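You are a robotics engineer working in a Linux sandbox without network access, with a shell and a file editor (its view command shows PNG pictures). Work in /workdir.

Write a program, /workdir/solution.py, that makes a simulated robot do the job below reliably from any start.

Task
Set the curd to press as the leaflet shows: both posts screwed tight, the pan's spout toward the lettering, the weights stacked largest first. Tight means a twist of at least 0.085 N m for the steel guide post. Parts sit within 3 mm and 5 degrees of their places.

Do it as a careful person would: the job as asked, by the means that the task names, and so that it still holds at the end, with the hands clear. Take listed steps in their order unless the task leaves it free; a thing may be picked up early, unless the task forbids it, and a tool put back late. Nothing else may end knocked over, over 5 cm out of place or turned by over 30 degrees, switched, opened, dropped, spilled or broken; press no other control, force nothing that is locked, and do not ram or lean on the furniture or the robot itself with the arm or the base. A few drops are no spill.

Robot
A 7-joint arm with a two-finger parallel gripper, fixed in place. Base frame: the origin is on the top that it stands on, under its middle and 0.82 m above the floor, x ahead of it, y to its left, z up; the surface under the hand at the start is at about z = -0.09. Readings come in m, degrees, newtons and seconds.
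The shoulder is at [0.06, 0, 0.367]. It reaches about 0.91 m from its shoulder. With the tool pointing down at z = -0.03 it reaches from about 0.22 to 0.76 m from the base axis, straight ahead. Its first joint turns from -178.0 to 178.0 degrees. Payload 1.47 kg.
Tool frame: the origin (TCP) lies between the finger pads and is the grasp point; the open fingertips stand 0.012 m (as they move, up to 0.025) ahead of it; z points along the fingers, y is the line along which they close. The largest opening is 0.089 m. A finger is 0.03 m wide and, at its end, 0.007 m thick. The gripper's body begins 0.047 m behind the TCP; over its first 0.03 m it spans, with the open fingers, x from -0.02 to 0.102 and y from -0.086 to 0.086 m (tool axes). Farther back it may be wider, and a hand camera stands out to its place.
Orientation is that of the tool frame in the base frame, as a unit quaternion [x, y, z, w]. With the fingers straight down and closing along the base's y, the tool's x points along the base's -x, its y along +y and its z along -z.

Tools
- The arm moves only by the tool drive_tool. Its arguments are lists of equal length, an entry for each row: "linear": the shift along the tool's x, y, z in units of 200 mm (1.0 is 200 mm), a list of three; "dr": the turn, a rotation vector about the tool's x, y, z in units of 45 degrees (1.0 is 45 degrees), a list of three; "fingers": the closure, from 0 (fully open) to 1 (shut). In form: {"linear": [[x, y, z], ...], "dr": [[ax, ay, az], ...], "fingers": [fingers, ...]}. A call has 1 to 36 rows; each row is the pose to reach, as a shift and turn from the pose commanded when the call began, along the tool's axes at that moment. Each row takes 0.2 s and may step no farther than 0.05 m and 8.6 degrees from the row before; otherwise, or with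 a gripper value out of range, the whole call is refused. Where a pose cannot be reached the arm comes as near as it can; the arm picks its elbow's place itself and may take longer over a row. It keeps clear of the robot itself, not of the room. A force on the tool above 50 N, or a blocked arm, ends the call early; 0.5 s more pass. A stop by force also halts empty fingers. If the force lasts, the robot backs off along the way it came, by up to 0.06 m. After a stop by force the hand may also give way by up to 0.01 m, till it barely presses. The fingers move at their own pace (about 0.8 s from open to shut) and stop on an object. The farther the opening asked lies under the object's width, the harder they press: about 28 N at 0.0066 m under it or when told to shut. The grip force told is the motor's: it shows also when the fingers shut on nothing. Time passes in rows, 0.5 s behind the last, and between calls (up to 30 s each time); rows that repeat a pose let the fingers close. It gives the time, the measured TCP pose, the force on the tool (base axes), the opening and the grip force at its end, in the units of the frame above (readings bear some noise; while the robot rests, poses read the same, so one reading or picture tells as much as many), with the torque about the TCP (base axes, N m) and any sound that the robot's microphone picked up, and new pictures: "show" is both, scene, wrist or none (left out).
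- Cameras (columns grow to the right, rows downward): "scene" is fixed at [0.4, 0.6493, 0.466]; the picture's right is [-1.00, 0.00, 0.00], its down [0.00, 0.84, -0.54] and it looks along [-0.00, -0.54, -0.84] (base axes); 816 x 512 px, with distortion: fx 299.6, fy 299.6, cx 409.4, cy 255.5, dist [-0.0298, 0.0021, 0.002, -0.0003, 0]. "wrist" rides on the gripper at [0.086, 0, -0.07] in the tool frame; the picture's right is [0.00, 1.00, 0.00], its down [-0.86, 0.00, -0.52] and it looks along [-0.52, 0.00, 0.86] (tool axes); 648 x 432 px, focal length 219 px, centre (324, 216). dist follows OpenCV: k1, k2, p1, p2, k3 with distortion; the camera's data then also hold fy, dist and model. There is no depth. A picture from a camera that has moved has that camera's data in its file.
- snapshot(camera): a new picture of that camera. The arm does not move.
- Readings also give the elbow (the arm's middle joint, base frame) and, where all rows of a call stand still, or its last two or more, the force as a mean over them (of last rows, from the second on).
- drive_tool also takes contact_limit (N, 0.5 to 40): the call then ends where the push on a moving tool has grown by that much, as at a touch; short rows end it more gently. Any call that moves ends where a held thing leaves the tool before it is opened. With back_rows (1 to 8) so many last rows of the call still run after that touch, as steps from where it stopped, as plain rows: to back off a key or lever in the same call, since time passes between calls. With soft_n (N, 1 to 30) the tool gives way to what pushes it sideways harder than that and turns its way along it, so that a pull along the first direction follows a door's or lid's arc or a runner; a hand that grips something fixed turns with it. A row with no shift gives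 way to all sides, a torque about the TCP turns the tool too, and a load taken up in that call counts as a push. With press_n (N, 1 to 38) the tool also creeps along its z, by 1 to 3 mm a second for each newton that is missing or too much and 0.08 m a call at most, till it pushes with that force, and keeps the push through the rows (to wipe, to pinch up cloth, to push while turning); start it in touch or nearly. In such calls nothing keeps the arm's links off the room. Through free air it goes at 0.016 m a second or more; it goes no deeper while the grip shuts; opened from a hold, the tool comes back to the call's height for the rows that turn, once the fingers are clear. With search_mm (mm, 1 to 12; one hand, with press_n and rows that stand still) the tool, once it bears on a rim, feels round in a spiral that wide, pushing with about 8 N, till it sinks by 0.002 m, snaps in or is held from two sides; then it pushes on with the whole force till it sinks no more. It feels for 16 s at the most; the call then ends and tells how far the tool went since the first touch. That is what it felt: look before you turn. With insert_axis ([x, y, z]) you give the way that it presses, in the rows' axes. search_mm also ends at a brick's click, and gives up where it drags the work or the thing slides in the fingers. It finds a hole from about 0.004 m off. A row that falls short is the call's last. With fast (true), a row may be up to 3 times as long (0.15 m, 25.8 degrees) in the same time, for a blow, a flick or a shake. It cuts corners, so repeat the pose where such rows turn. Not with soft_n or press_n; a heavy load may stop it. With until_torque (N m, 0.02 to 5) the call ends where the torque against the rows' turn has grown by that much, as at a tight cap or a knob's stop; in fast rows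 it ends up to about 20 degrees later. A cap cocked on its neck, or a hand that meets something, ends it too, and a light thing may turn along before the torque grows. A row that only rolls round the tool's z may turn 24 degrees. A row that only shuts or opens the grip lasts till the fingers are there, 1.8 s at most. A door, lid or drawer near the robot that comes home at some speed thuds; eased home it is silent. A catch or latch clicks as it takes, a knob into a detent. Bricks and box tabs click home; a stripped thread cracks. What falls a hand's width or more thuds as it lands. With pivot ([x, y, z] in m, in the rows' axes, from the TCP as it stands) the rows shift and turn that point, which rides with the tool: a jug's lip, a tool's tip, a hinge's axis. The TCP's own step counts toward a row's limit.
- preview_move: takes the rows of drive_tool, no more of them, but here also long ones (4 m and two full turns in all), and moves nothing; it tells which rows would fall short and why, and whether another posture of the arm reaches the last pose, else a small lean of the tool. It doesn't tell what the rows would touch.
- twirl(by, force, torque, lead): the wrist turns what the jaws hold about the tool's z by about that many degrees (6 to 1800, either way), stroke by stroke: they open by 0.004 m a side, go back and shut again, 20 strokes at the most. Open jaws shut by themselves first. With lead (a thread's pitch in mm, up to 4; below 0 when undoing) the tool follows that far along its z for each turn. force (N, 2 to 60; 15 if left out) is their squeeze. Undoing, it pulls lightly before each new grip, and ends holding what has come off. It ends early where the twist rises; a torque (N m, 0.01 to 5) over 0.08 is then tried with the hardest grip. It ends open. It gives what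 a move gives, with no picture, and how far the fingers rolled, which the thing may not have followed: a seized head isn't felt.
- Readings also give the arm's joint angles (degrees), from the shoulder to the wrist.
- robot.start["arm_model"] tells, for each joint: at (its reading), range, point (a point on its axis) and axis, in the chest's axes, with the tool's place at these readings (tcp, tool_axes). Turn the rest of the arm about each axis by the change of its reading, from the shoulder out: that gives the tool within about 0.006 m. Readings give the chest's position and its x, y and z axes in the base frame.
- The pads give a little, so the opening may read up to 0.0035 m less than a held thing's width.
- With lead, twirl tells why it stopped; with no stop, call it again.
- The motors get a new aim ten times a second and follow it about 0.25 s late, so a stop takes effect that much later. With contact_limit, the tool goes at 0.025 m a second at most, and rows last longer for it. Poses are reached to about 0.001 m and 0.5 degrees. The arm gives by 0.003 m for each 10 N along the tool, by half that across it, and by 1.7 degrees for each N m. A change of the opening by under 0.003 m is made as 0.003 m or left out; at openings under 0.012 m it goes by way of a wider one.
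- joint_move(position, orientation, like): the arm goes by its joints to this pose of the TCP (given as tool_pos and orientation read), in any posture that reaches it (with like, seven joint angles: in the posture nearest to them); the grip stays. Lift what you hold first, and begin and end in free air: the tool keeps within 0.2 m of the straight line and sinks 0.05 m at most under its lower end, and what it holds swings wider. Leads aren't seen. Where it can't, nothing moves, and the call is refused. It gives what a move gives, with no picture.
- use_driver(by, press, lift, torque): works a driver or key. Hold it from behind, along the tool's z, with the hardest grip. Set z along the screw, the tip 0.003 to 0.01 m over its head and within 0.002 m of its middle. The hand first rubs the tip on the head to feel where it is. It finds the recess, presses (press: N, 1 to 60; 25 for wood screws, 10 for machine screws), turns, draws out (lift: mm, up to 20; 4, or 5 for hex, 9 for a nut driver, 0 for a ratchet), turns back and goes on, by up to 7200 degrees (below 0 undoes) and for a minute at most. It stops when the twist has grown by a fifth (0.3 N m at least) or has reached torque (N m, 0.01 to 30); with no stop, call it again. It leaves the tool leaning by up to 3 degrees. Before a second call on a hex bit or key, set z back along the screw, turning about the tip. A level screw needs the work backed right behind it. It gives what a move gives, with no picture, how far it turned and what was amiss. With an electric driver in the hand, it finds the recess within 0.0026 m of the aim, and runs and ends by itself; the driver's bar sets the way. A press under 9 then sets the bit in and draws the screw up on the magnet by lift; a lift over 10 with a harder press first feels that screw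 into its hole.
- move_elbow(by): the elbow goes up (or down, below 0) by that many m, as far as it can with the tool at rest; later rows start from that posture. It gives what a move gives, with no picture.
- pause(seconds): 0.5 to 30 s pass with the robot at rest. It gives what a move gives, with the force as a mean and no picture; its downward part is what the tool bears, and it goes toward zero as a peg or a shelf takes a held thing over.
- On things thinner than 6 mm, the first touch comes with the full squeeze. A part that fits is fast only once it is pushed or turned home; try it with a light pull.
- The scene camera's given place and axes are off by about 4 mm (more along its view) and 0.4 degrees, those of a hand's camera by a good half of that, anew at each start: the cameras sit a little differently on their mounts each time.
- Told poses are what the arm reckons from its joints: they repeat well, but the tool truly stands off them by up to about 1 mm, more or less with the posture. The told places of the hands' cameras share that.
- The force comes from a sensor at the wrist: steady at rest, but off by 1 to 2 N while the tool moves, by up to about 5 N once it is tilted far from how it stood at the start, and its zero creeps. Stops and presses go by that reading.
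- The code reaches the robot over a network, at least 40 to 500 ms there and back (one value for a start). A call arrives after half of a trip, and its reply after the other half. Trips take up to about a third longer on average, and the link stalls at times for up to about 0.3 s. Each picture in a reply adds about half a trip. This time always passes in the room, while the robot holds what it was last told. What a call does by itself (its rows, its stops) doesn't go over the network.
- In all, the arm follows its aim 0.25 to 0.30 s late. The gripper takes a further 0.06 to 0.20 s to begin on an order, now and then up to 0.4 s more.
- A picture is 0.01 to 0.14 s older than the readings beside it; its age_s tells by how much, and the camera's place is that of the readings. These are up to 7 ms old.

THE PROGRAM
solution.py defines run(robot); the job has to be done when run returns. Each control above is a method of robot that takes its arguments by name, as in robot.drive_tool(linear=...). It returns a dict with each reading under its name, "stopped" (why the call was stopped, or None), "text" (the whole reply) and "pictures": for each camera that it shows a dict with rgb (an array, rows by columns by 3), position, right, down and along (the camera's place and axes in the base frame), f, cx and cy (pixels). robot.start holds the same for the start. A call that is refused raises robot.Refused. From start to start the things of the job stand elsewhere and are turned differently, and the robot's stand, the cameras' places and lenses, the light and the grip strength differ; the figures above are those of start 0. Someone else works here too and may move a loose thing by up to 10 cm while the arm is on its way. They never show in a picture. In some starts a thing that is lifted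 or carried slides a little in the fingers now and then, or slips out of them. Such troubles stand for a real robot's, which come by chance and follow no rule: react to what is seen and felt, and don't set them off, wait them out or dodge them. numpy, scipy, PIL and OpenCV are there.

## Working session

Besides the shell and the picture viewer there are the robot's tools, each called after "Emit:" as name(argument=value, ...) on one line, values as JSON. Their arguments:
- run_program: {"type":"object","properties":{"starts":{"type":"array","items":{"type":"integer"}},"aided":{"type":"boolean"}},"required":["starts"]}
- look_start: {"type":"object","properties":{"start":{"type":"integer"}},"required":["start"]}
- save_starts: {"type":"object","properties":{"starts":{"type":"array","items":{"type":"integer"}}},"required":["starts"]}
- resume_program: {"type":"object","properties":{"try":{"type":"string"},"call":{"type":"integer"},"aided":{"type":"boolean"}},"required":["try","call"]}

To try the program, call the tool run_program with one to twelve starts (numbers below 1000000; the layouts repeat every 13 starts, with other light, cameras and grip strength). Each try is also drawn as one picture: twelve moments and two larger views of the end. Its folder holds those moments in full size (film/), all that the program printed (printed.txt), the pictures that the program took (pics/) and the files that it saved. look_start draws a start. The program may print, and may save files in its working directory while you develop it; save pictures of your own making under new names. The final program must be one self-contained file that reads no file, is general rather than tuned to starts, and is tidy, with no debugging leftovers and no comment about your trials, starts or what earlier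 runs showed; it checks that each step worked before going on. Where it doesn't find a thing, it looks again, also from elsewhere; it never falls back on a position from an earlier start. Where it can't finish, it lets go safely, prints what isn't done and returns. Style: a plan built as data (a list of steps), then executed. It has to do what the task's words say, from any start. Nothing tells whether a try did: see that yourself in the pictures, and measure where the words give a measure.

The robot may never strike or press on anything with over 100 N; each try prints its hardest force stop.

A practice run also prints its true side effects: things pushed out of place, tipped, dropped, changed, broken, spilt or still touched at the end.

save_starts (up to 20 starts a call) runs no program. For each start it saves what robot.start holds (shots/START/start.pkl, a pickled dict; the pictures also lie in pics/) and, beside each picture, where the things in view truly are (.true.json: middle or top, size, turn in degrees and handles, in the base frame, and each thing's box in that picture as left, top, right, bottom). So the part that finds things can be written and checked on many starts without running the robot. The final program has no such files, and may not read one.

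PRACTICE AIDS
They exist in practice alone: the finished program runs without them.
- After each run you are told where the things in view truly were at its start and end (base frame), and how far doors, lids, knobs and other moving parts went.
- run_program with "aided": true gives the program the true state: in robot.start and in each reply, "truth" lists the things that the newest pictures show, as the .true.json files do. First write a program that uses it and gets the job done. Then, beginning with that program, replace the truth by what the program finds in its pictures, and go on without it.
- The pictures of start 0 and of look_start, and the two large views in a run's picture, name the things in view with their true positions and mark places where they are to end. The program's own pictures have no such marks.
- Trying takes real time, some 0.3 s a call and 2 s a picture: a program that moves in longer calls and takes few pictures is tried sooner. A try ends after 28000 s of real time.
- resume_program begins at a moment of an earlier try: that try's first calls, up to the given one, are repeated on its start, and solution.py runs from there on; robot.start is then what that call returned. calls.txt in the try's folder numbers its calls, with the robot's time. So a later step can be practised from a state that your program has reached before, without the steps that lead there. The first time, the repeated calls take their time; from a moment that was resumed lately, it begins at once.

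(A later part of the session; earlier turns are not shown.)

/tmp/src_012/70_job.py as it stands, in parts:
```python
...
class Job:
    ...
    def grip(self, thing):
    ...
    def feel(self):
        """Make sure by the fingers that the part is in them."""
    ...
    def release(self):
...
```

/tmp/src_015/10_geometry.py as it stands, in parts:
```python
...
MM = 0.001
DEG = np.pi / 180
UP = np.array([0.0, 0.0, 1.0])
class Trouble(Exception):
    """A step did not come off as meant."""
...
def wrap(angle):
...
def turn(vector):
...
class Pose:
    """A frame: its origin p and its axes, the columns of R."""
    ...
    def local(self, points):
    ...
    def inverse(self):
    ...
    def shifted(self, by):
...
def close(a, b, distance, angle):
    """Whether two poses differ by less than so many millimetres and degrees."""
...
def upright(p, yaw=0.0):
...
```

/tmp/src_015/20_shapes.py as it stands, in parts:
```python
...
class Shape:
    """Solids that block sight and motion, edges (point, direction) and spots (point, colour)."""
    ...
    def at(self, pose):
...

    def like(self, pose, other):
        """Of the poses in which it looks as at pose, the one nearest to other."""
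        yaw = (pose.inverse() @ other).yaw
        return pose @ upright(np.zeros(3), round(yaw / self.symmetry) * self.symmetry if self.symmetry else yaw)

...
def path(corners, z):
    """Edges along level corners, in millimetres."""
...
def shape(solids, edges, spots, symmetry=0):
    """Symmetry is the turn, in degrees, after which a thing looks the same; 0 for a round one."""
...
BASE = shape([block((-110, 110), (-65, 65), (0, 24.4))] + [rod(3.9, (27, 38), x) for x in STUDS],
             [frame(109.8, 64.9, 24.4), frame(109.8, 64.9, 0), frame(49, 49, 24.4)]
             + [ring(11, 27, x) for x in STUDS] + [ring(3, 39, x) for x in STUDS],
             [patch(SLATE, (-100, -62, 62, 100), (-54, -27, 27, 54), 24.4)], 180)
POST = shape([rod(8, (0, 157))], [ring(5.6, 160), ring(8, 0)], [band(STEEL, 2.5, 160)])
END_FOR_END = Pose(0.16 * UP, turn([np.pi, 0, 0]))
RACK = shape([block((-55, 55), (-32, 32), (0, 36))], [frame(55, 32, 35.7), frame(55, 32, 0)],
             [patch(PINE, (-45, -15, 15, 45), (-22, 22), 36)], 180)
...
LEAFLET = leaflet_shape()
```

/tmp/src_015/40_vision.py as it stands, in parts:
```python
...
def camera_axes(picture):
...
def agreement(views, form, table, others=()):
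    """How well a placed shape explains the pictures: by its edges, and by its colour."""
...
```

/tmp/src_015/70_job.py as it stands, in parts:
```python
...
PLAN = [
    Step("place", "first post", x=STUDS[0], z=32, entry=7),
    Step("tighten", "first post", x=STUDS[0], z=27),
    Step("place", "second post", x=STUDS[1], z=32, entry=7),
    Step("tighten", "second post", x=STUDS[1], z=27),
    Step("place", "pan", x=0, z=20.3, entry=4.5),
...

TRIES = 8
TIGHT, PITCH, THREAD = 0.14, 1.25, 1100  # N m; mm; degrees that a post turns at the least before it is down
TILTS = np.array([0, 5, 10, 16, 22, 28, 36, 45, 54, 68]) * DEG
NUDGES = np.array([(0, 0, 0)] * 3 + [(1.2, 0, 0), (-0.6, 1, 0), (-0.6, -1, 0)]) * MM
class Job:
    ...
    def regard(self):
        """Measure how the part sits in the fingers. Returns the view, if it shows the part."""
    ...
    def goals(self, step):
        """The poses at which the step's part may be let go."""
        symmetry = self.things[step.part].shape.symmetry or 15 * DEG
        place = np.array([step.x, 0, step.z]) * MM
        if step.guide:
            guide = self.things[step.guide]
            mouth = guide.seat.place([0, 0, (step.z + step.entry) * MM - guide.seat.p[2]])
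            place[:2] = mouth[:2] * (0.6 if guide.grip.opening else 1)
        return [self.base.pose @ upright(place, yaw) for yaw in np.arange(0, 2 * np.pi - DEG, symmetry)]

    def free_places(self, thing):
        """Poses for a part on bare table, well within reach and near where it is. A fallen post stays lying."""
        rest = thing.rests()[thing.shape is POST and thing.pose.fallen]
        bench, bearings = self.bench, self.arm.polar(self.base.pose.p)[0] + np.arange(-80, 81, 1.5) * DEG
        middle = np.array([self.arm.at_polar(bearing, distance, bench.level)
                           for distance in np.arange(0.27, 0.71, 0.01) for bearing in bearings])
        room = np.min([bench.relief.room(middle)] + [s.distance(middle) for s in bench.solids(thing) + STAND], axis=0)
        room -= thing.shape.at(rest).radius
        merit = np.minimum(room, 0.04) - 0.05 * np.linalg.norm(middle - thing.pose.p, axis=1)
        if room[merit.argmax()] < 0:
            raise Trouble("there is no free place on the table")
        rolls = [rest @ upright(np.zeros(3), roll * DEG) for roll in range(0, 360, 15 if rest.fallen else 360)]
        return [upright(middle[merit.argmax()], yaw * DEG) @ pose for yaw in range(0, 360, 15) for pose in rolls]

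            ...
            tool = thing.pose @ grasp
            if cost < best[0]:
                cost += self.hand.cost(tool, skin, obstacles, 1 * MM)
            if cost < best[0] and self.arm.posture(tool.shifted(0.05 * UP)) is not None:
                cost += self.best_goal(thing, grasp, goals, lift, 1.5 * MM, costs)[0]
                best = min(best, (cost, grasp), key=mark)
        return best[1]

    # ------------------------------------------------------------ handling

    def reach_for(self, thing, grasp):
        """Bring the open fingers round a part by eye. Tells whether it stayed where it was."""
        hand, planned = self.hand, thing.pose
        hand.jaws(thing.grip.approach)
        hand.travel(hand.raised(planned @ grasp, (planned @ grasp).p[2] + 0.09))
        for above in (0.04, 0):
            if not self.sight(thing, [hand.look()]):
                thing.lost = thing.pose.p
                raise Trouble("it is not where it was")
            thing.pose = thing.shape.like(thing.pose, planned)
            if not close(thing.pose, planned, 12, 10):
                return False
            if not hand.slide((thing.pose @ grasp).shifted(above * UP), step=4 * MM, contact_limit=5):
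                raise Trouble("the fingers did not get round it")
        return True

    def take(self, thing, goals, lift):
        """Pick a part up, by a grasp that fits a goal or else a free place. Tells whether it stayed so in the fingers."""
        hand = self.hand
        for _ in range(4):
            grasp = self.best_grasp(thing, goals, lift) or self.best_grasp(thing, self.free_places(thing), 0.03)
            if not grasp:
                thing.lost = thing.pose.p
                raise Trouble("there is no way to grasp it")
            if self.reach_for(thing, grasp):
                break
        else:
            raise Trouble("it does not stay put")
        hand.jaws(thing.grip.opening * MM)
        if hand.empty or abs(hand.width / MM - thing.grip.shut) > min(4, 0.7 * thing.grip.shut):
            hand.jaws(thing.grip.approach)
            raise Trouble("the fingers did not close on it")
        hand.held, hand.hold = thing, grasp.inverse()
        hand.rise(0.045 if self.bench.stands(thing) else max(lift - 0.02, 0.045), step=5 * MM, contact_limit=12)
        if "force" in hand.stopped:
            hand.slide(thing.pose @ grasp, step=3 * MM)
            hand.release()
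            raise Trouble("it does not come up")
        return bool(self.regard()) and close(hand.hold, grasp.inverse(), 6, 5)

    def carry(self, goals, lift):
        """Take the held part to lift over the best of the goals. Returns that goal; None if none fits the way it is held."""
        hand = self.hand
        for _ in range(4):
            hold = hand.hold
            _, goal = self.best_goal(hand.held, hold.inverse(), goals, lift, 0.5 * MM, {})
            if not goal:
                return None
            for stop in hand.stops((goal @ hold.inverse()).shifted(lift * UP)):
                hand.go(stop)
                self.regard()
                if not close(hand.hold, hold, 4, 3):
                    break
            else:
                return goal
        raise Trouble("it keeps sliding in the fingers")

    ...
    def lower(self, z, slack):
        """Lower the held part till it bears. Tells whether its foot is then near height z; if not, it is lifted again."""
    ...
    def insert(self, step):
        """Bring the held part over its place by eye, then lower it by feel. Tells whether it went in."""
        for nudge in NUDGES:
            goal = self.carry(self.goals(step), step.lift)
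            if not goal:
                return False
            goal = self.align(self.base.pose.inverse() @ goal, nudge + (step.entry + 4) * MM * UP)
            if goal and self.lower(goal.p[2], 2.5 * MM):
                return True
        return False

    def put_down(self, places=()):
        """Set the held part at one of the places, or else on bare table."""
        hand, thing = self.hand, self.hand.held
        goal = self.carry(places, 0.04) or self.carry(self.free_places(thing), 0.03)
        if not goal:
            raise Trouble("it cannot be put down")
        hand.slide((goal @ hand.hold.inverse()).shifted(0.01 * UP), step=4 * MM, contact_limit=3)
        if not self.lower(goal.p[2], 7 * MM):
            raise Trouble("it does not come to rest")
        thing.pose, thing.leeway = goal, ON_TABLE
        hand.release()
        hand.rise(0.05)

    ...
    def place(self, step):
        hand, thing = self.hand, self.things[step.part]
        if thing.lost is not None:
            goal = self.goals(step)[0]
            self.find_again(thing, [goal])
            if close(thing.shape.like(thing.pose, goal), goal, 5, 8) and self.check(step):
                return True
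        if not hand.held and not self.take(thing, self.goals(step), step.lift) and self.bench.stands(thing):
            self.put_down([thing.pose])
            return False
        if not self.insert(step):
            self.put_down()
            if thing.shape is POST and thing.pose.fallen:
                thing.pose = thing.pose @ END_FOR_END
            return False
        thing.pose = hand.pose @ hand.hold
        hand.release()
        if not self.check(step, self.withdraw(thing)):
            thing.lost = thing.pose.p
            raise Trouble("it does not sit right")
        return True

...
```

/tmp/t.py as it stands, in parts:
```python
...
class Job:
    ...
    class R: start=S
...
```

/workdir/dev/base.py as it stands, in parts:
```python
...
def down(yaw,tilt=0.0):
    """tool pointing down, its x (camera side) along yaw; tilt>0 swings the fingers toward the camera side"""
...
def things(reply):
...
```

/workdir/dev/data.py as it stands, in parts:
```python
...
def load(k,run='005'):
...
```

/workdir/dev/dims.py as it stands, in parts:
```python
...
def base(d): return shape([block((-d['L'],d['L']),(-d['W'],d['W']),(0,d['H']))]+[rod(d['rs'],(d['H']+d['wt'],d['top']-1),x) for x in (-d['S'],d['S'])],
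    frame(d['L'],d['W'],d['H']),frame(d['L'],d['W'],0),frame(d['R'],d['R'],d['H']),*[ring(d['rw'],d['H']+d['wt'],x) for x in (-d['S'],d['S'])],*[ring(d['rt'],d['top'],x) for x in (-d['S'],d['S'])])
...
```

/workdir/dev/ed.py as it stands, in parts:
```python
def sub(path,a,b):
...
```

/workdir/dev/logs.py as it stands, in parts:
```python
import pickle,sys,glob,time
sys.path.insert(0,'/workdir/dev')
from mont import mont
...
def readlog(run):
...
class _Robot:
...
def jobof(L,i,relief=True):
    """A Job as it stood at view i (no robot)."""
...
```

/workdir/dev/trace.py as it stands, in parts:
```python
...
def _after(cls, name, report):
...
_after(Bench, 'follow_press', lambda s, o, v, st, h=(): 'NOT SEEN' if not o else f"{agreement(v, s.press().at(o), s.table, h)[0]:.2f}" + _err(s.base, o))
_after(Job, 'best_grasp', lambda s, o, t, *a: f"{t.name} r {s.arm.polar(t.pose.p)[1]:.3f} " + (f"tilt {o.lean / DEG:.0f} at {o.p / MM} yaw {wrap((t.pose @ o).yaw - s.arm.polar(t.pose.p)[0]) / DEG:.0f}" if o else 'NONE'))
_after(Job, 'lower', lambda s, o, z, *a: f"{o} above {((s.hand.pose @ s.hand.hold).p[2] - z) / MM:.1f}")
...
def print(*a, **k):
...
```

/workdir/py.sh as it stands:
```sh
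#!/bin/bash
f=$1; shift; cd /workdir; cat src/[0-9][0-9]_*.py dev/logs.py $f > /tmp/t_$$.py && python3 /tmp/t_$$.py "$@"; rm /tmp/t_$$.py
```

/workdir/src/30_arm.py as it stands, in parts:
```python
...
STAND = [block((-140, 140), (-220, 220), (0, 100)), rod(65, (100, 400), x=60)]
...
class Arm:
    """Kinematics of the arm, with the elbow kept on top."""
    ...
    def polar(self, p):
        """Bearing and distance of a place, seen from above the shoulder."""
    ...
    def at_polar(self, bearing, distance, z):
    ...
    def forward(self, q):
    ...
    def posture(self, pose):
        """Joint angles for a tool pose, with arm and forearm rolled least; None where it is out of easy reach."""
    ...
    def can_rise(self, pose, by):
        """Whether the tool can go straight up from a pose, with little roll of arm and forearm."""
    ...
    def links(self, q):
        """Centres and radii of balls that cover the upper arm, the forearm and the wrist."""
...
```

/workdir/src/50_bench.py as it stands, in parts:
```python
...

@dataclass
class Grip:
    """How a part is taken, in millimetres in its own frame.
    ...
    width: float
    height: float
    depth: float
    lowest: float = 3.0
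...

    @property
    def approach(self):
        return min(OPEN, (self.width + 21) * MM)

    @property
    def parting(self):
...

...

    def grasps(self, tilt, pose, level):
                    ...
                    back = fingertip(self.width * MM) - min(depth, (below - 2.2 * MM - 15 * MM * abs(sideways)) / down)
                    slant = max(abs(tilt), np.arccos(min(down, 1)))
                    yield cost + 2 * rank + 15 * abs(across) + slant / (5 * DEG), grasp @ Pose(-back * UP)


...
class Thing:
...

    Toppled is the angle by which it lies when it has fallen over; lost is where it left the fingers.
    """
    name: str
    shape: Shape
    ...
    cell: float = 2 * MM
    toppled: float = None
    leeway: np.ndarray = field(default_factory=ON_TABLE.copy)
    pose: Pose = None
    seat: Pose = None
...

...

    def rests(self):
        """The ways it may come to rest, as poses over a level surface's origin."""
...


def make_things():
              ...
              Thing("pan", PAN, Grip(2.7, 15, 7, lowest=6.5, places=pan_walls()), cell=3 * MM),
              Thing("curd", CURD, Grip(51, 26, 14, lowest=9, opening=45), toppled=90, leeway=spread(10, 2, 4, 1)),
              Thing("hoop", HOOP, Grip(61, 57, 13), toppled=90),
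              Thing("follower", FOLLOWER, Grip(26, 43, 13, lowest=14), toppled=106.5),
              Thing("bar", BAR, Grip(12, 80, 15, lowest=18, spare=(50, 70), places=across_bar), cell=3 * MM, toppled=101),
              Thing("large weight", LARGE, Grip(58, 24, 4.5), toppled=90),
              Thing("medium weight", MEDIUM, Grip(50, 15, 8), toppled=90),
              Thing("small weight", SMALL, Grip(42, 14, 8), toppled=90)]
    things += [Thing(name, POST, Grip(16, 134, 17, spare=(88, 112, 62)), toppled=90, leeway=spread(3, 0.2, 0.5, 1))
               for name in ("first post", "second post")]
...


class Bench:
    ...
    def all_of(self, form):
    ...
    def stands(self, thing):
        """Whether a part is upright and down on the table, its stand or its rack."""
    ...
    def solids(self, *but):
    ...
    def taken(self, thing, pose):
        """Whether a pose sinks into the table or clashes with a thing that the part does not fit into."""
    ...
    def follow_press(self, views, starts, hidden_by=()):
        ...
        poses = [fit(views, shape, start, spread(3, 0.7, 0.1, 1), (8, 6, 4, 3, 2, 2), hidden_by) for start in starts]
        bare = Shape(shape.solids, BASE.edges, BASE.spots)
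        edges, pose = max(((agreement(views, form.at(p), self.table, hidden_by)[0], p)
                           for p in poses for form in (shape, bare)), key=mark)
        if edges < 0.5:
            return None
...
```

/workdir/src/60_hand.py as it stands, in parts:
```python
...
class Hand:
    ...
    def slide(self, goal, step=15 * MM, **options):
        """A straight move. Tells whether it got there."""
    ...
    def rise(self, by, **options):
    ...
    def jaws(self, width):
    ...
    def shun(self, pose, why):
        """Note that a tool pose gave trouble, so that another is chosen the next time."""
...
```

```bash
cd /workdir && python3 - <<'EOF'
import sys; sys.path.insert(0,'/workdir/dev')
from ed import sub
sub('50_bench.py','''        bare = Shape(shape.solids, BASE.edges, BASE.spots)
        edges, pose = max(((agreement(views, form.at(p), self.table, hidden_by)[0], p)
                           for p in poses for form in (shape, bare)), key=mark)
''','''        edges, pose = max(((agreement(views, form.at(p), self.table, [*shape.at(p).solids, *hidden_by])[0], p)
                           for p in poses for form in (shape, BASE)), key=mark)
''')
sub('50_bench.py','''                    slant = max(abs(tilt), np.arccos(min(down, 1)))
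                    yield cost + 2 * rank + 15 * abs(across) + slant / (5 * DEG), grasp @ Pose(-back * UP)
''','''                    yield cost + 2 * rank + 15 * abs(across) + slant(pose @ grasp), grasp @ Pose(-back * UP)
''')
sub('50_bench.py','''@dataclass
class Grip:''','''def slant(tool):
    """The cost of not pointing straight down."""
    return tool.lean / (10 * DEG) + (tool.lean / (45 * DEG)) ** 2


@dataclass
class Grip:''')
sub('50_bench.py','''    Toppled is the angle by which it lies when it has fallen over; lost is where it left the fingers.
''','''    Toppled is the angle by which it lies when it has fallen over; lost is where it left the fingers.
    A reversible part serves either way up.
''')
sub('50_bench.py','''    toppled: float = None
''','''    toppled: float = None
    reversible: bool = False
''')
sub('50_bench.py','''    def rests(self):''','''    @property
    def end_for_end(self):
        return self.pose @ Pose(2 * self.shape.middle, turn([np.pi, 0, 0]))

    def rests(self):''')
sub('20_shapes.py','''END_FOR_END = Pose(0.16 * UP, turn([np.pi, 0, 0]))
''','')
sub('50_bench.py','''opening=45), toppled=90, leeway''','''opening=45), toppled=90, reversible=True, leeway''')
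sub('50_bench.py','''Grip(61, 57, 13), toppled=90)''','''Grip(61, 57, 13, spare=(57, 40)), toppled=90, reversible=True)''')
for g in ('Grip(58, 24, 4.5)','Grip(50, 15, 8)','Grip(42, 14, 8)'):
    sub('50_bench.py',g+', toppled=90)',g+', toppled=90, reversible=True)')
sub('50_bench.py','spare=(88, 112, 62)','spare=(88, 68, 108, 48, 138, 22)')
sub('50_bench.py','spare=(50, 70)','spare=(50, 70, 88)')
sub('70_job.py','45, 54, 68]) * DEG','45, 54, 68, 90]) * DEG')
s=open('/workdir/src/70_job.py').read()
a=s.index('    def free_places(self, thing):'); b=s.index('    # ------------------------------------------------------------ handling')
s=s[:a]+'''    def free_places(self, thing, rest):
        """Poses for a part on bare table, well within reach and near where it is. Lying, its top faces the robot."""
        bench, bearings = self.bench, self.arm.polar(self.base.pose.p)[0] + np.arange(-80, 81, 1.5) * DEG
        middles = np.array([self.arm.at_polar(bearing, distance, bench.level)
                            for distance in np.arange(0.27, 0.71, 0.01) for bearing in bearings])
        room = np.min([bench.relief.room(middles)] + [s.distance(middles) for s in bench.solids(thing) + STAND], axis=0)
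        room -= thing.shape.at(rest).radius
        merit = np.minimum(room, 0.08 if thing.pose.fallen else 0.04) - 0.05 * np.linalg.norm(middles - thing.pose.p, axis=1)
        if room[merit.argmax()] < 0:
            return []
        middle, poses = middles[merit.argmax()], thing.shape.turns(rest)
        if rest.fallen:
            return [upright(middle, self.arm.polar(middle)[0] - yaw * DEG) @ pose for yaw in range(0, 181, 15) for pose in poses]
        return [upright(middle, yaw * DEG) for yaw in range(0, 360, 15)]

    def stagings(self, thing):
        """The free places for a part, the better kind first: upright, then lying. A fallen post is not stood up."""
        rests = thing.rests()[thing.shape is POST:] if thing.pose.fallen else thing.rests()[:1]
        return [self.free_places(thing, rest) for rest in rests]

    def best_goal(self, thing, grasp, goals, lift, least, costs):
        """The cheapest goal for a part held by this grasp, after its cost. Costs keeps those of tool poses."""
        best = np.inf, None
        for goal in goals:
            tool = goal @ grasp
            key = tuple(np.round(np.r_[tool.p, tool.R.ravel()], 3))
            if key not in costs:
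                costs[key] = np.inf
                if tool.R[2, 2] < -0.3 and abs(tool.R[2, 1]) < 0.3 and self.arm.can_rise(tool, lift):
                    skin = self.hand.skin(thing.grip.parting - 2 * MM)
                    costs[key] = slant(tool) + self.hand.cost(tool, skin, self.bench.obstacles(thing), least)
            best = min(best, (costs[key], goal), key=mark)
        return best

    def best_grasp(self, thing, goals, lift):
        """A tool pose in the part's frame that fits both where it is and at one of the goals, after its cost."""
        skin, obstacles = self.hand.skin(thing.grip.approach), self.bench.obstacles()
        best, costs = (np.inf, None), {}
        grasps = [entry for tilt in np.r_[TILTS, -TILTS[1:]] for entry in thing.grip.grasps(tilt, thing.pose, self.bench.level)]
        for cost, grasp in sorted(grasps, key=mark) if goals else ():
            tool = thing.pose @ grasp
            if cost < best[0]:
                cost += self.hand.cost(tool, skin, obstacles, 1 * MM)
            if cost < best[0] and self.arm.can_rise(tool, 0.05):
                cost += self.best_goal(thing, grasp, goals, lift, 1.5 * MM, costs)[0]
                best = min(best, (cost, grasp), key=mark)
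        return best

    def choose_grasp(self, thing, goals, lift):
        """A grasp that fits one of the goals or else a free place. A fallen part is taken by its handier end."""
        ends = [thing.pose, thing.end_for_end] if thing.reversible and thing.pose.fallen else [thing.pose]
        for places, above in [(goals, lift)] + [(places, 0.03) for places in self.stagings(thing)]:
            found = [(*self.best_grasp(replace(thing, pose=pose), places, above), pose) for pose in ends]
            _, grasp, thing.pose = min(found, key=mark)
            if grasp:
                return grasp
        thing.lost = thing.pose.p
        raise Trouble("there is no way to grasp it")

'''+s[b:]
open('/workdir/src/70_job.py','w').write(s)
EOF
```

```text
(no output)
```

```bash
cd /workdir && python3 - <<'EOF'
import sys; sys.path.insert(0,'/workdir/dev')
from ed import sub
sub('50_bench.py','''    @property
    def end_for_end(self):
        return self.pose @ Pose(2 * self.shape.middle, turn([np.pi, 0, 0]))

''','')
sub('20_shapes.py','''    def like(self, pose, other):''','''    @property
    def end_for_end(self):
        return Pose(2 * self.middle, turn([np.pi, 0, 0]))

    def turns(self, pose):
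        """The poses in which it looks as at pose; for a round thing, some of them."""
        return [pose @ upright(np.zeros(3), yaw) for yaw in np.arange(0, 2 * np.pi - DEG, self.symmetry or 15 * DEG)]

    def like(self, pose, other):''')
sub('70_job.py','''        symmetry = self.things[step.part].shape.symmetry or 15 * DEG
''','')
sub('70_job.py','''        return [self.base.pose @ upright(place, yaw) for yaw in np.arange(0, 2 * np.pi - DEG, symmetry)]''','''        return self.things[step.part].shape.turns(self.base.pose @ upright(place))''')
sub('70_job.py','''    def best_grasp(self, thing, goals, lift):
        """A tool pose in the part's frame that fits both where it is and at one of the goals, after its cost."""''','''    def best_grasp(self, thing, pose, goals, lift):
        """A tool pose in the part's frame that fits both at pose and at one of the goals, after its cost."""''')
sub('70_job.py','thing.grip.grasps(tilt, thing.pose, self.bench.level)]','thing.grip.grasps(tilt, pose, self.bench.level)]')
sub('70_job.py','''            tool = thing.pose @ grasp
            if cost''','''            tool = pose @ grasp
            if cost''')
sub('70_job.py','''        ends = [thing.pose, thing.end_for_end] if thing.reversible and thing.pose.fallen else [thing.pose]
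''','''        ends = [thing.pose] + [thing.pose @ thing.shape.end_for_end] * (thing.reversible and thing.pose.fallen)
''')
sub('70_job.py','self.best_grasp(replace(thing, pose=pose), places, above)','self.best_grasp(thing, pose, places, above)')
sub('70_job.py','''            if not hand.slide((thing.pose @ grasp).shifted(above * UP), step=4 * MM, contact_limit=5):
                raise Trouble("the fingers did not get round it")''','''            if not hand.slide((thing.pose @ grasp).shifted(above * UP), step=4 * MM, contact_limit=5):
                raise hand.shun(thing.pose @ grasp, "the fingers did not get round it")''')
s=open('/workdir/src/70_job.py').read()
a=s.index('    def take(self, thing, goals, lift):'); b=s.index('    def carry(self')
s=s[:a]+'''    def take(self, thing, goals, lift):
        """Pick a part up, by a grasp that fits a goal or else a free place. Tells whether it stayed so in the fingers."""
        hand = self.hand
        for _ in range(4):
            grasp = self.choose_grasp(thing, goals, lift)
            if self.reach_for(thing, grasp):
                break
        else:
            raise Trouble("it does not stay put")
        hand.jaws(thing.grip.opening * MM)
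        if hand.empty or abs(hand.width / MM - thing.grip.shut) > min(4, 0.7 * thing.grip.shut):
            hand.jaws(thing.grip.approach)
            raise hand.shun(hand.pose, "the fingers did not close on it")
        hand.held, hand.hold = thing, grasp.inverse()
        for _ in range(5 if thing.pose.fallen else 1):
            hold, start = hand.hold, hand.aim
            loose = thing.pose.fallen or self.bench.stands(thing)
            hand.rise(0.045 if loose else max(lift - 0.02, 0.045), step=5 * MM, contact_limit=12)
            if "force" in hand.stopped:
                hand.slide(start, step=3 * MM)
                hand.release()
                raise Trouble("it does not come up")
            if self.regard() and close(hand.hold, hold, 6, 5):
                return True
        return False

'''+s[b:]
open('/workdir/src/70_job.py','w').write(s)
sub('70_job.py','''Tells whether it stayed so in the fingers."""
        hand = self.hand
        for _ in range(4):
            grasp''','''Tells whether it hangs as it was taken.

        A fallen part may swing down in the fingers, so it is lifted by stages till it is still.
        """
        hand = self.hand
        for _ in range(4):
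            grasp''')
sub('70_job.py','''            if goal and self.lower(goal.p[2], 2.5 * MM):
                return True
        return False
''','''            if goal and self.lower(goal.p[2], 2.5 * MM):
                return True
        if self.hand.held.shape is POST and self.hand.held.pose.fallen:
            self.hand.hold = self.hand.hold @ POST.end_for_end
        return False
''')
sub('70_job.py','''then lower it by feel. Tells whether it went in."""''','''then lower it by feel. Tells whether it went in.

        A post that had fallen and will not go on its stud is taken to be the wrong way up.
        """''')
sub('70_job.py','''        goal = self.carry(places, 0.04) or self.carry(self.free_places(thing), 0.03)
        if not goal:
            raise Trouble("it cannot be put down")
''','''        goal = next(filter(None, (self.carry(goals, 0.035) for goals in [places] + self.stagings(thing))), None)
        if not goal:
            raise Trouble("it cannot be put down")
''')
sub('70_job.py','''self.lower(goal.p[2], 7 * MM)''','''self.lower(goal.p[2], 9 * MM)''')
sub('70_job.py','''        hand.slide((goal @ hand.hold.inverse()).shifted(0.01 * UP), step=4 * MM, contact_limit=3)
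        if not self.lower(goal.p[2], 9 * MM):''','''        if not self.lower(goal.p[2], 20 * MM):''')
sub('70_job.py','''        if not hand.held and not self.take(thing, self.goals(step), step.lift) and self.bench.stands(thing):
            self.put_down([thing.pose])
            return False
        if not self.insert(step):
            self.put_down()
            if thing.shape is POST and thing.pose.fallen:
                thing.pose = thing.pose @ END_FOR_END
            return False
''','''        direct = thing.shape is POST or not thing.pose.fallen
        if not hand.held and not self.take(thing, self.goals(step) * direct, step.lift) and self.bench.stands(thing):
            self.put_down([thing.pose])
            return False
        if not (direct and self.insert(step)):
            self.put_down()
            return False
''')
sub('70_job.py','[(places, 0.03) for places in self.stagings(thing)]','[(places, 0.035) for places in self.stagings(thing)]')
sub('70_job.py','TRIES = 8','TRIES = 10')
s=open('/workdir/dev/trace.py').read()
s=s.replace('''_after(Job, 'best_grasp', lambda s, o, t, *a: f"{t.name} r {s.arm.polar(t.pose.p)[1]:.3f} " + (f"tilt {o.lean / DEG:.0f} at {o.p / MM} yaw {wrap((t.pose @ o).yaw - s.arm.polar(t.pose.p)[0]) / DEG:.0f}" if o else 'NONE'))''',
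'''_after(Job, 'choose_grasp', lambda s, o, t, *a: f"{t.name} r {s.arm.polar(t.pose.p)[1]:.3f} tilt {o.lean / DEG:.0f} at {o.p / MM} yaw {wrap((t.pose @ o).yaw - s.arm.polar(t.pose.p)[0]) / DEG:.0f}")''')
open('/workdir/dev/trace.py','w').write(s)
EOF
cat > dev/t_grasp.py <<'EOF'
# plan a grasp offline for RUN VIEW-TIME NAME
for run,name,t0 in (('015_start36','first post',112),('015_start29','bar',1080),('015_start32','hoop',640),('015_start31','first post',210),('015_start30','hoop',585)):
    L=readlog(run); i=[k for k,l in enumerate(L) if l['time']>t0][0]; J=jobof(L,i); th=J.things[name]; th.lost=None
    step=[s for s in PLAN if s.part==name][0]; t=time.time()
    print(run,name,'lean %.0f'%(th.pose.lean/DEG),'r %.3f'%J.arm.polar(th.pose.place(th.shape.middle))[1],end=' ')
    for kind,(places,above) in enumerate([(J.goals(step)*(th.shape is POST),step.lift)]+[(p,0.035) for p in J.stagings(th)]):
        for pose in [th.pose]+[th.pose@th.shape.end_for_end]*th.reversible:
            c,g=J.best_grasp(th,pose,places,above)
            print('|',kind,'%.1f'%c,g and ('tilt %.0f h %.0f'%(g.lean/DEG,g.place([0,0,0.02])[2]/MM)),end=' ')
    print('%.0fs'%(time.time()-t))
EOF
./py.sh dev/t_grasp.py
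```

```text
015_start36 first post lean 90 r 0.581 | 0 inf None | 1 9.8 tilt 90 h 138 1s
015_start29 bar lean 89 r 0.651 | 0 inf None | 1 inf None | 2 inf None 0s
015_start32 hoop lean 90 r 0.233 | 0 inf None | 0 inf None | 1 15.3 tilt 54 h 50 | 1 inf None | 2 3.0 tilt 90 h 57 | 2 3.5 tilt 90 h 40 3s
015_start31 first post lean 90 r 0.288 | 0 inf None | 1 inf None 0s
015_start30 hoop lean 90 r 0.814 | 0 inf None | 0 inf None | 1 inf None | 1 15.2 tilt 54 h 50 | 2 inf None | 2 12.0 tilt 54 h 50 2s
```

```bash
cd /workdir && awk '/seek: hoop/{c++} c>=2{print; n++} n>24{exit}' runs/015_start30/trace.txt | sed 's/ \[[0-9.]*s\]$//; s/  */ /g' | cut -c1-170;  awk '/seek: first post 12/{f=1} f{print; n++} n>22{exit}' runs/015_start29/trace.txt | sed 's/ \[[0-9.]*s\]$//; s/  */ /g' | cut -c1-170
```

```text
 seek: hoop 4 views 0.63 at [765.5 472.7 -57.8] leeway 0 err [ 0.6 -0.4 1.2] lean 90.0/90
 best_grasp: hoop r 0.849 tilt 45 at [ 0. 5.4 62.4] yaw 3
 609.1 drive take/reach_for p [480.8 399.5 241.6] miss [ 0.4 0.2 -0.1] F [-0.5, -0.9, 0.8] w 82.2 g 0.0 
 611.4 joint take/reach_for p [716.5 434.6 37.7] miss [ 0.7 -0.5 0.1] F [-0.5, -1.2, 0.5] w 82.2 g 0.0 
 view 72
 search: hoop 0.71 err [ 0.6 -0.9 1.4] lean 90.0/90
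 615.5 drive take/reach_for p [715.4 435. -12.2] miss [-0.4 0.5 0. ] F [-0.6, -0.9, 0.4] w 82.2 g 0.0 
 view 73
 search: hoop 0.71 err [ 0.2 -0.2 1.6] lean 90.0/90
 619.0 drive take/reach_for p [716.9 442.2 -43. ] miss [1.6 7. 9. ] F [-0.4, -0.9, 0.3] w 82.2 g 0.0 NOT OK short 
 keys {'the forearm leant on something, up to 28 N': ''}
place hoop: the fingers did not get round it
 622.0 drive attempt/back_off p [715.6 435. -2.7] miss [-1.3 -7.2 -9.7] F [-0.1, -0.9, 0.4] w 82.2 g 0.0 NOT OK short 
 keys {'the forearm leant on something, up to 20 N': ''}
 attempt: place hoop try 3 NOT DONE t=622
 best_grasp: hoop r 0.849 tilt 45 at [ 0. 5.4 62.4] yaw 3
 624.1 drive take/reach_for p [715.7 435.3 -2.5] miss [0.1 0.3 0.2] F [-0.4, -1.0, 0.4] w 82.2 g 0.1 
 625.7 drive take/reach_for p [715.3 435.2 38.6] miss [-0. -0. 0.6] F [-0.4, -1.1, 0.5] w 82.2 g 0.1 
 view 74
 search: hoop 0.71 err [ 0.4 -0.8 1.8] lean 90.0/90
 629.8 drive take/reach_for p [715.5 435.5 -11.6] miss [-0.1 0.9 0.2] F [-0.2, -0.9, 0.5] w 82.2 g 0.1 
 view 75
 search: hoop 0.71 err [ 0.3 -0.4 1.8] lean 90.0/90
 633.3 drive take/reach_for p [716.6 440. -45.2] miss [1.2 5. 6.6] F [-0.3, -0.8, 0.6] w 82.2 g 0.1 NOT OK short 
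 keys {'the forearm leant on something, up to 18 N': ''}
 seek: first post 12 views 0.44 at [485.9 62.7 -83. ] leeway 0 err [ 0.3 -0.3 -1. ] lean 90.0/90
 best_grasp: first post r 0.431 tilt 45 at [ 0. 23.9 111.9] yaw 83
 213.1 drive take/reach_for p [255.1 545.9 241.4] miss [-0.4 -0.1 1. ] F [-0.5, -0.6, 0.3] w 36.8 g 0.0 
 217.5 joint take/reach_for p [489.2 -49.2 131.7] miss [-0. 0. 0.8] F [-0.7, -0.3, 0.3] w 36.8 g 0.0 
 222.5 drive take/reach_for p [488.8 -49.3 31.5] miss [-0.4 -0.1 0.6] F [-0.3, -0.4, 0.6] w 36.8 g 0.1 
 view 30
 sight: first post True 0.44 err [ 0. -0.2 -1. ] lean 90.0/90
 226.3 drive take/reach_for p [489.8 -49.5 -18.6] miss [ 0.1 -0.4 0.5] F [-0.7, -0.5, 0.1] w 36.8 g 0.1 
 view 31
 sight: first post True 0.38 err [-0.3 -0.3 -0.4] lean 90.0/90
 229.6 drive take/reach_for p [489.4 -49.5 -57.8] miss [ 0.1 -0.3 0.7] F [-0.1, -0.2, 0.3] w 36.8 g 0.1 
 231.4 drive place/take p [489.3 -49.3 -57.7] miss [-0. -0.1 0.8] F [-0.6, 0.0, 0.3] w 16.0 g 25.6 
 234.3 drive place/take p [489.5 -49.3 -13.1] miss [ 0.2 -0.1 0.4] F [-0.4, -0.4, -2.1] w 16.0 g 26.5 
 view 32
 in_fingers: first post 0.79 hold [ 33.4 0.1 111.6] [-26.3 -0.1] err [ 0.1 -4.1 1.9] lean 72.4/70 SLID
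 238.8 drive insert/carry p [488.7 -49.7 112.5] miss [-0.8 -0.4 0.6] F [-0.4, -0.6, -1.9] w 16.0 g 26.2 
 view 33
 in_fingers: first post 0.84 hold [ 31.6 0.1 111.7] [-25.6 -0.1] err [-0.7 -4.3 2.2] lean 71.6/69
 243.2 joint insert/carry p [ 584.7 -295.2 111.9] miss [ 0.1 -0.5 0. ] F [0.3, -0.8, -2.4] w 16.0 g 25.8 
 view 34
 in_fingers: first post 0.66 hold [ 25.5 1.3 123.6] [-20.7 -0.4] err [-2.6 -0.2 -4.1] lean 6.1/5 SLID
 245.5 joint insert/carry p [ 582.2 -301.4 104.4] miss [ 0.3 -0.2 0.5] F [0.2, 0.1, -2.0] w 16.0 g 25.6 
 view 35
```

```bash
cd /workdir && grep -l "leant" runs/*/trace.txt; cat > /tmp/d6.py <<'EOF'
L=readlog('015_start30'); J=jobof(L,73); H=J.hand; A=J.arm
R=H.pose.R
for p in ([715.4,435,-12.2],[716,435,-25],[716,435,-35],[715.3,435.2,-52]):
    P=Pose(np.array(p)*MM,R); q=A.posture(P); balls,radii=A.links(q)
    out=[]
    for n,t in J.things.items():
        if t.pose:
            g=np.min([s.distance(balls)-radii for s in t.form.solids],axis=0); out.append((g.min()/MM,n,g.argmin()))
    g=J.bench.relief.distance(balls)-radii
    print(p,np.degrees(q).round(),[(round(a),n,int(k)) for a,n,k in sorted(out)[:3]],'relief',round(g.min()/MM),g.argmin())
print(np.c_[np.hypot(*(balls[:,:2]-A.shoulder[:2]).T),balls[:,2],radii][::3].T/MM)
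tool,points,axes=A.forward(q); print(np.c_[np.hypot(*(points[:,:2]-A.shoulder[:2]).T),points[:,2]].T/MM)
lf=[t for t in J.bench.all_of(LEAFLET) if t.pose]; print([(t.pose.p,t.pose.yaw/DEG) for t in lf])
EOF
./py.sh /tmp/d6.py; ls runs/015_start30/film
```

```text
runs/015_start30/trace.txt
[715.4, 435, -12.2] [29. 85.  7. 60. -1. -9. -9.] [(40, 'first post', 23), (47, 'second post', 22), (79, 'curd', 23)] relief 142 23
[716, 435, -25] [29. 88.  7. 57. -1. -9. -9.] [(37, 'first post', 22), (40, 'second post', 22), (67, 'curd', 23)] relief 130 23
[716, 435, -35] [ 29.  90.   8.  54.  -1.  -8. -10.] [(33, 'first post', 22), (35, 'second post', 22), (58, 'curd', 23)] relief 125 23
[715.3, 435.2, -52] [ 30.  94.   8.  48.  -1.  -7. -10.] [(29, 'first post', 22), (29, 'second post', 22), (42, 'curd', 23)] relief 113 22
[[  0.   175.33 292.21 289.96 288.49 355.49 400.16 495.32 558.92 594.18 617.72 655.73]
 [366.9  353.95 345.32 314.19 293.44 282.33 274.93 151.96  69.97  98.68 117.82  79.59]
 [ 60.    60.    60.    60.    55.    55.    55.    55.    52.    52.    45.    45.  ]]
[[  0.     0.   292.21 288.49 558.92 558.92 681.09]
 [366.9  366.9  345.32 293.44  69.97  69.97  54.11]]
[(array([ 0.4 ,  0.05, -0.09]), np.float64(126.88575389662337)), (array([ 0.67, -0.32, -0.09]), np.float64(134.93749078535998))]
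00_0s.png
01_18s.png
02_62s.png
03_79s.png
04_99s.png
05_119s.png
06_239s.png
07_330s.png
08_410s.png
09_487s.png
10_609s.png
11_697s.png
```

View /workdir/runs/015_start30/film.png

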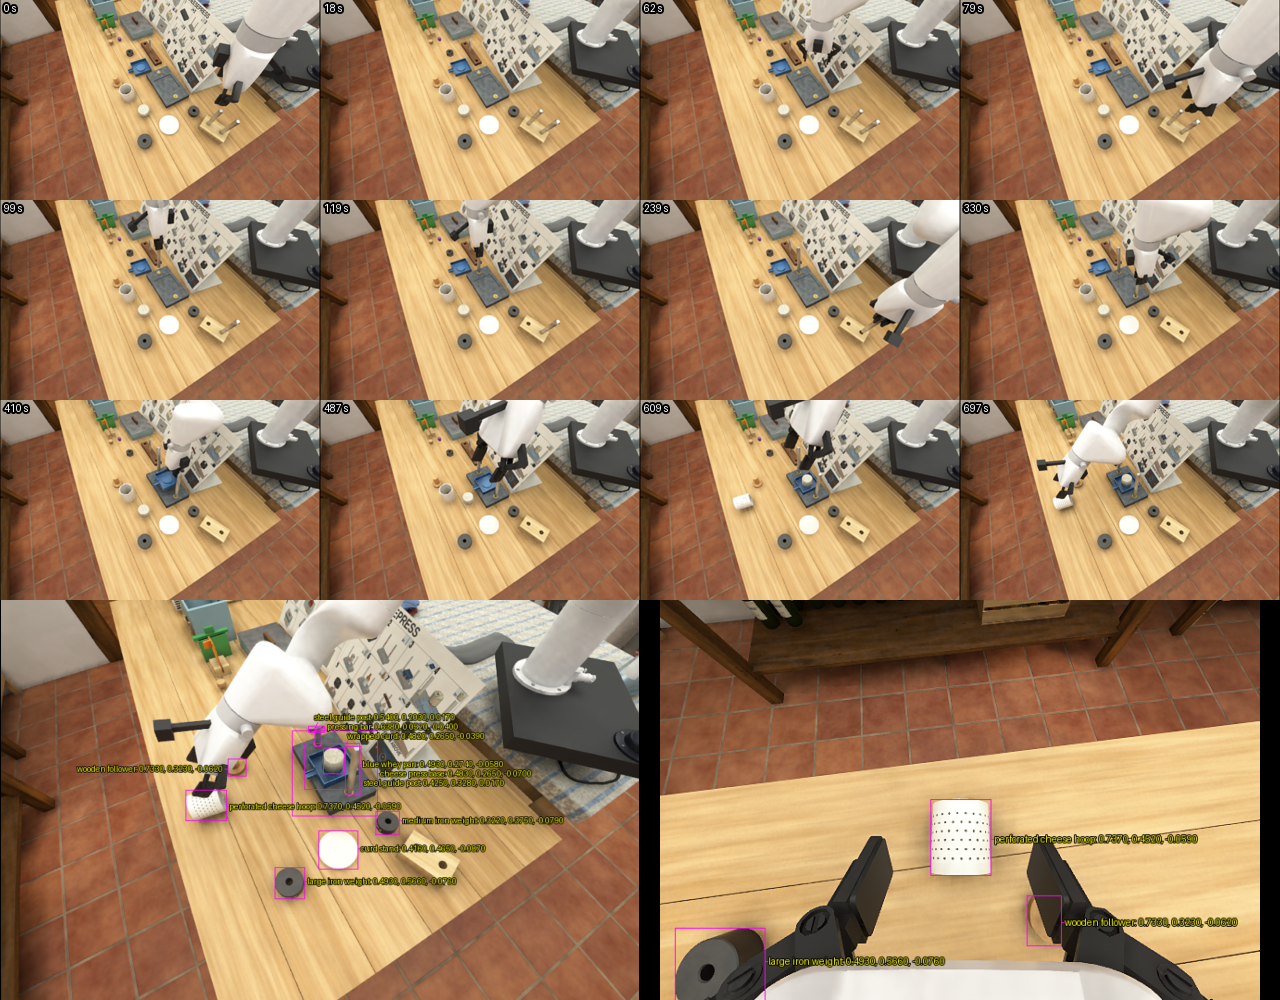

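```bash
cd /workdir && grep -n -E " 61[0-9]\.[0-9] s| 62[0-2]\.[0-9] s" runs/015_start30/calls.txt; cat dev/base.py | head -50
```

```text
213:213 611.4 s joint_move
214:214 611.8 s snapshot
215:215 615.5 s drive_tool
216:216 615.9 s snapshot
217:217 619.0 s drive_tool
218:218 622.0 s drive_tool
import numpy as np, cv2, pickle, json, time
from scipy.spatial.transform import Rotation as Rot
def unit(v):
    v=np.asarray(v,float); return v/np.linalg.norm(v)
def rotv(v): return Rot.from_rotvec(v).as_matrix()
def down(yaw,tilt=0.0):
    """tool pointing down, its x (camera side) along yaw; tilt>0 swings the fingers toward the camera side"""
    c,s=np.cos(yaw),np.sin(yaw)
    R=np.array([[c,s,0],[s,-c,0],[0,0,-1.]])
    return R@rotv([0,tilt,0])
class Arm:
    def __init__(s,start):
        m=start['arm_model']; s.q0=np.radians(m['at']); s.lim=np.radians(m['range'])
        C=np.array(start['chest axes']).T; o=np.array(start['chest position'])
        s.P=np.array(m['point'])@C.T+o; s.A=np.array([unit(a) for a in m['axis']])@C.T
        s.tcp=C@np.array(m['tcp'])+o; s.R=C@np.array(m['tool_axes']).T
    def fk(s,q):
        R=np.eye(3); t=np.zeros(3); P=[];A=[]
        for i in range(7):
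            P.append(R@s.P[i]+t); A.append(R@s.A[i])
            Q=cv2.Rodrigues(s.A[i]*(q[i]-s.q0[i]))[0]
            t=t+R@(s.P[i]-Q@s.P[i]); R=R@Q
        return R@s.tcp+t,R@s.R,np.array(P),np.array(A)
    def ik(s,p,R,q=None):
        if q is None:
            az=np.arctan2(p[1],p[0]-0.06); yaw=np.arctan2(R[1,0],R[0,0])
            q=np.array([az,0.5,0,1.6,0,1.0,(az-yaw+np.pi)%(2*np.pi)-np.pi])
        q=q.copy()
        for it in range(60):
            t,Rt,P,A=s.fk(q)
            e=np.r_[p-t,0.3*cv2.Rodrigues(R@Rt.T)[0].ravel()]
            if np.linalg.norm(e)<1e-5: break
            J=np.vstack([np.cross(A,t-P).T,0.3*A.T]); J[:,2]*=0.02
            d=J.T@np.linalg.solve(J@J.T+1e-4*np.eye(6),e); d[2]*=0.02
            d*=min(1,0.3/np.abs(d).max())
            q=np.clip(q+d,s.lim[:,0],s.lim[:,1])
        return q,np.linalg.norm(e)
class Bot:
    def __init__(s,robot):
        s.r=robot; s.last=robot.start; s.arm=Arm(robot.start); s.f=0.0; s.sync(); s.log=[]
    def pose(s):
        return np.array(s.last['tool_pos']),Rot.from_quat(s.last['orientation']).as_matrix()
    def sync(s): s.p,s.R=s.pose()
    def rep(s,tag):
        p,R=s.pose(); L=s.last
        print(f"{tag}: t={L['time']:.1f} p={np.round(p,4)} dp={np.round((p-s.p)*1000,1)} dr={np.round(np.degrees(Rot.from_matrix(R@s.R.T).as_rotvec()),2)} F={L['force']} T={L['ft_torque']} w={L['width']} g={L['grasp_force']} q={L['joint angles']} stop={L['stopped']}")
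    def jm(s,p,R):
        q,e=s.arm.ik(np.array(p,float),R)
        try:
            s.last=s.r.joint_move(position=list(map(float,p)),orientation=Rot.from_matrix(R).as_quat().tolist(),like=np.degrees(q).tolist())
```

```bash
cd /workdir && cat src/[0-9][0-9]_*.py > solution.py && cat >> solution.py <<'EOF'

import pickle
def run(robot):
    out=[]
    def shot():
        r=robot.pause(seconds=0.5); p=robot.snapshot(camera='scene')['pictures']['scene']
        out.append((r['joint angles'],p)); print(r['joint angles'],r['tool_pos'])
    print(robot.start['joint angles'], robot.start['text'][:300])
    shot()
    robot.drive_tool(linear=[[0.03*k,0,-0.03*k] for k in range(1,21)],dr=[[0,0,0]]*20,fingers=[0.08]*20,show='none')
    shot()
    cam=out[0][1]['position']; b=np.arctan2(cam[1],cam[0]-0.06); print(cam,b/DEG)
    pickle.dump(out,open('arm.pkl','wb'))
EOF
```

```text
(no output)
```

Emit:
resume_program(try="015_start30", call=217)

```text
start 30: the program ran to its end; ended at 628 s after 5 calls; force stops 0; side effects: none; picture: runs/016_start30/film.png
truly, at the start (base frame, m): cheese press base middle [0.479, 0.267, -0.07], turned 135.0 degrees; blue whey pan middle [0.664, 0.193, -0.079], turned 131.0 degrees; wrapped curd middle [0.541, 0.44, -0.07], turned 23.0 degrees; perforated cheese hoop middle [0.646, 0.38, -0.055], turned 118.0 degrees; wooden follower middle [0.733, 0.323, -0.062], turned -80.0 degrees; pressing bar middle [0.638, 0.052, -0.04], turned -47.0 degrees; large iron weight middle [0.493, 0.566, -0.076], turned 18.0 degrees; medium iron weight middle [0.322, 0.375, -0.079], turned -53.0 degrees; small iron weight middle [0.76, 0.092, -0.079], turned 39.0 degrees; steel guide post middle [0.255, 0.426, -0.002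], turned 158.0 degrees; steel guide post middle [0.2, 0.449, -0.002], turned 158.0 degrees; drilled post rest middle [0.227, 0.438, -0.072], turned 158.0 degrees; curd stand middle [0.416, 0.465, -0.087], turned 135.0 degrees; leaflet middle [0.398, 0.051, 0.043], turned 127.0 degrees
truly, at the end (base frame, m): cheese press base middle [0.48, 0.266, -0.07], turned 134.0 degrees; blue whey pan middle [0.49, 0.275, -0.058], turned 134.0 degrees; wrapped curd middle [0.48, 0.266, -0.039], turned -5.0 degrees; perforated cheese hoop middle [0.737, 0.452, -0.059], turned 127.0 degrees; wooden follower middle [0.733, 0.323, -0.062], turned -80.0 degrees; pressing bar middle [0.638, 0.052, -0.04], turned -47.0 degrees; large iron weight middle [0.493, 0.566, -0.076], turned 18.0 degrees; medium iron weight middle [0.322, 0.375, -0.079], turned -53.0 degrees; small iron weight middle [0.76, 0.092, -0.079], turned 39.0 degrees; steel guide post middle [0.54, 0.205, 0.017], turned 177.0 degrees; steel guide post middle [0.421, 0.327, 0.017], turned 133.0 degrees; curd stand middle [0.416, 0.465, -0.087], turned 135.0 degrees
[30.0, 94.0, 7.7, 47.9, -3.6, -6.9, -7.5] time: 619.0
tool_pos: [0.7167, 0.4421, -0.0433]
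orientation: [0.873, 0.297, 0.367, -0.125]
force: [-0.4, -0.9, 0.3]
ft_torque: [0.06, -0.04, 0.07]
width: 0.0822
grasp_force: 0.1
joint angles: [30.0, 94.0, 7.7, 47.9, -3.6, -6.9, -7.5]
elbow: [0.3071, 0.15, 0.2951]
joints allow a turn about the tool's
[30.0, 94.0, 7.7, 47.9, -3.6, -6.9, -7.5] [0.7167, 0.4421, -0.0433]
[28.8, 62.3, 6.0, 79.1, -2.3, -5.9, -5.4] [0.7151, 0.4352, 0.1176]
[0.4002 0.6494 0.4659] 62.3513872554483
```

```bash
cd /workdir && cat > /tmp/d7.py <<'EOF'
out=pickle.load(open('/workdir/runs/016_start30/arm.pkl','rb')); A=Arm(_Robot.start); ims=[]
for q,p in out:
    q=np.radians(q); C=Pose(np.array(p['position']),camera_axes(p)); K=np.array([[p['f'],0,p['cx']],[0,p.get('fy',p['f']),p['cy']],[0,0,1]])
    pr=lambda X: cv2.projectPoints(C.local(np.atleast_2d(X)),np.zeros(3),np.zeros(3),K,np.array(p['dist']))[0][:,0]
    s=3; x0,y0=190,0; im=cv2.resize(p['rgb'][y0:y0+300,x0:x0+330],None,fx=s,fy=s,interpolation=cv2.INTER_CUBIC)
    balls,radii=A.links(q); tool,points,axes=A.forward(q)
    for b,r in zip(balls[::2],radii[::2]):
        c=(pr(b)[0]-(x0,y0))*s; cv2.circle(im,tuple(c.astype(int)),int(s*p['f']*r/C.local(b)[2]),(255,0,0),1)
    for k in range(1,7):
        a,b=(pr([points[k]-0.05*axes[k],points[k]+0.05*axes[k]])-(x0,y0))*s; cv2.arrowedLine(im,tuple(a.astype(int)),tuple(b.astype(int)),(0,200,0),2); cv2.putText(im,str(k+1),tuple(b.astype(int)),0,0.7,(0,120,0),2)
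    ims.append(im)
cv2.imwrite('/tmp/d7.png',np.hstack(ims)[...,::-1])
m=_Robot.start['arm_model']; tool,points,axes=A.forward(np.zeros(7)); print(points/MM,axes,tool.p)
EOF
./py.sh /tmp/d7.py
```

```text
[[  59.9     0.    366.9 ]
 [  59.9     0.    366.9 ]
 [  59.92   -0.04  659.91]
 [ 112.44    0.01  659.93]
 [  34.97   -0.04 1002.42]
 [  34.97   -0.04 1002.42]
 [ -40.99   -0.02 1099.51]] [[ 0.  0.  1.]
 [ 0.  1.  0.]
 [ 0. -0.  1.]
 [-0.  1.  0.]
 [ 0. -0.  1.]
 [ 0.  1.  0.]
 [ 0. -0.  1.]] [-0.04 -0.    1.25]
```

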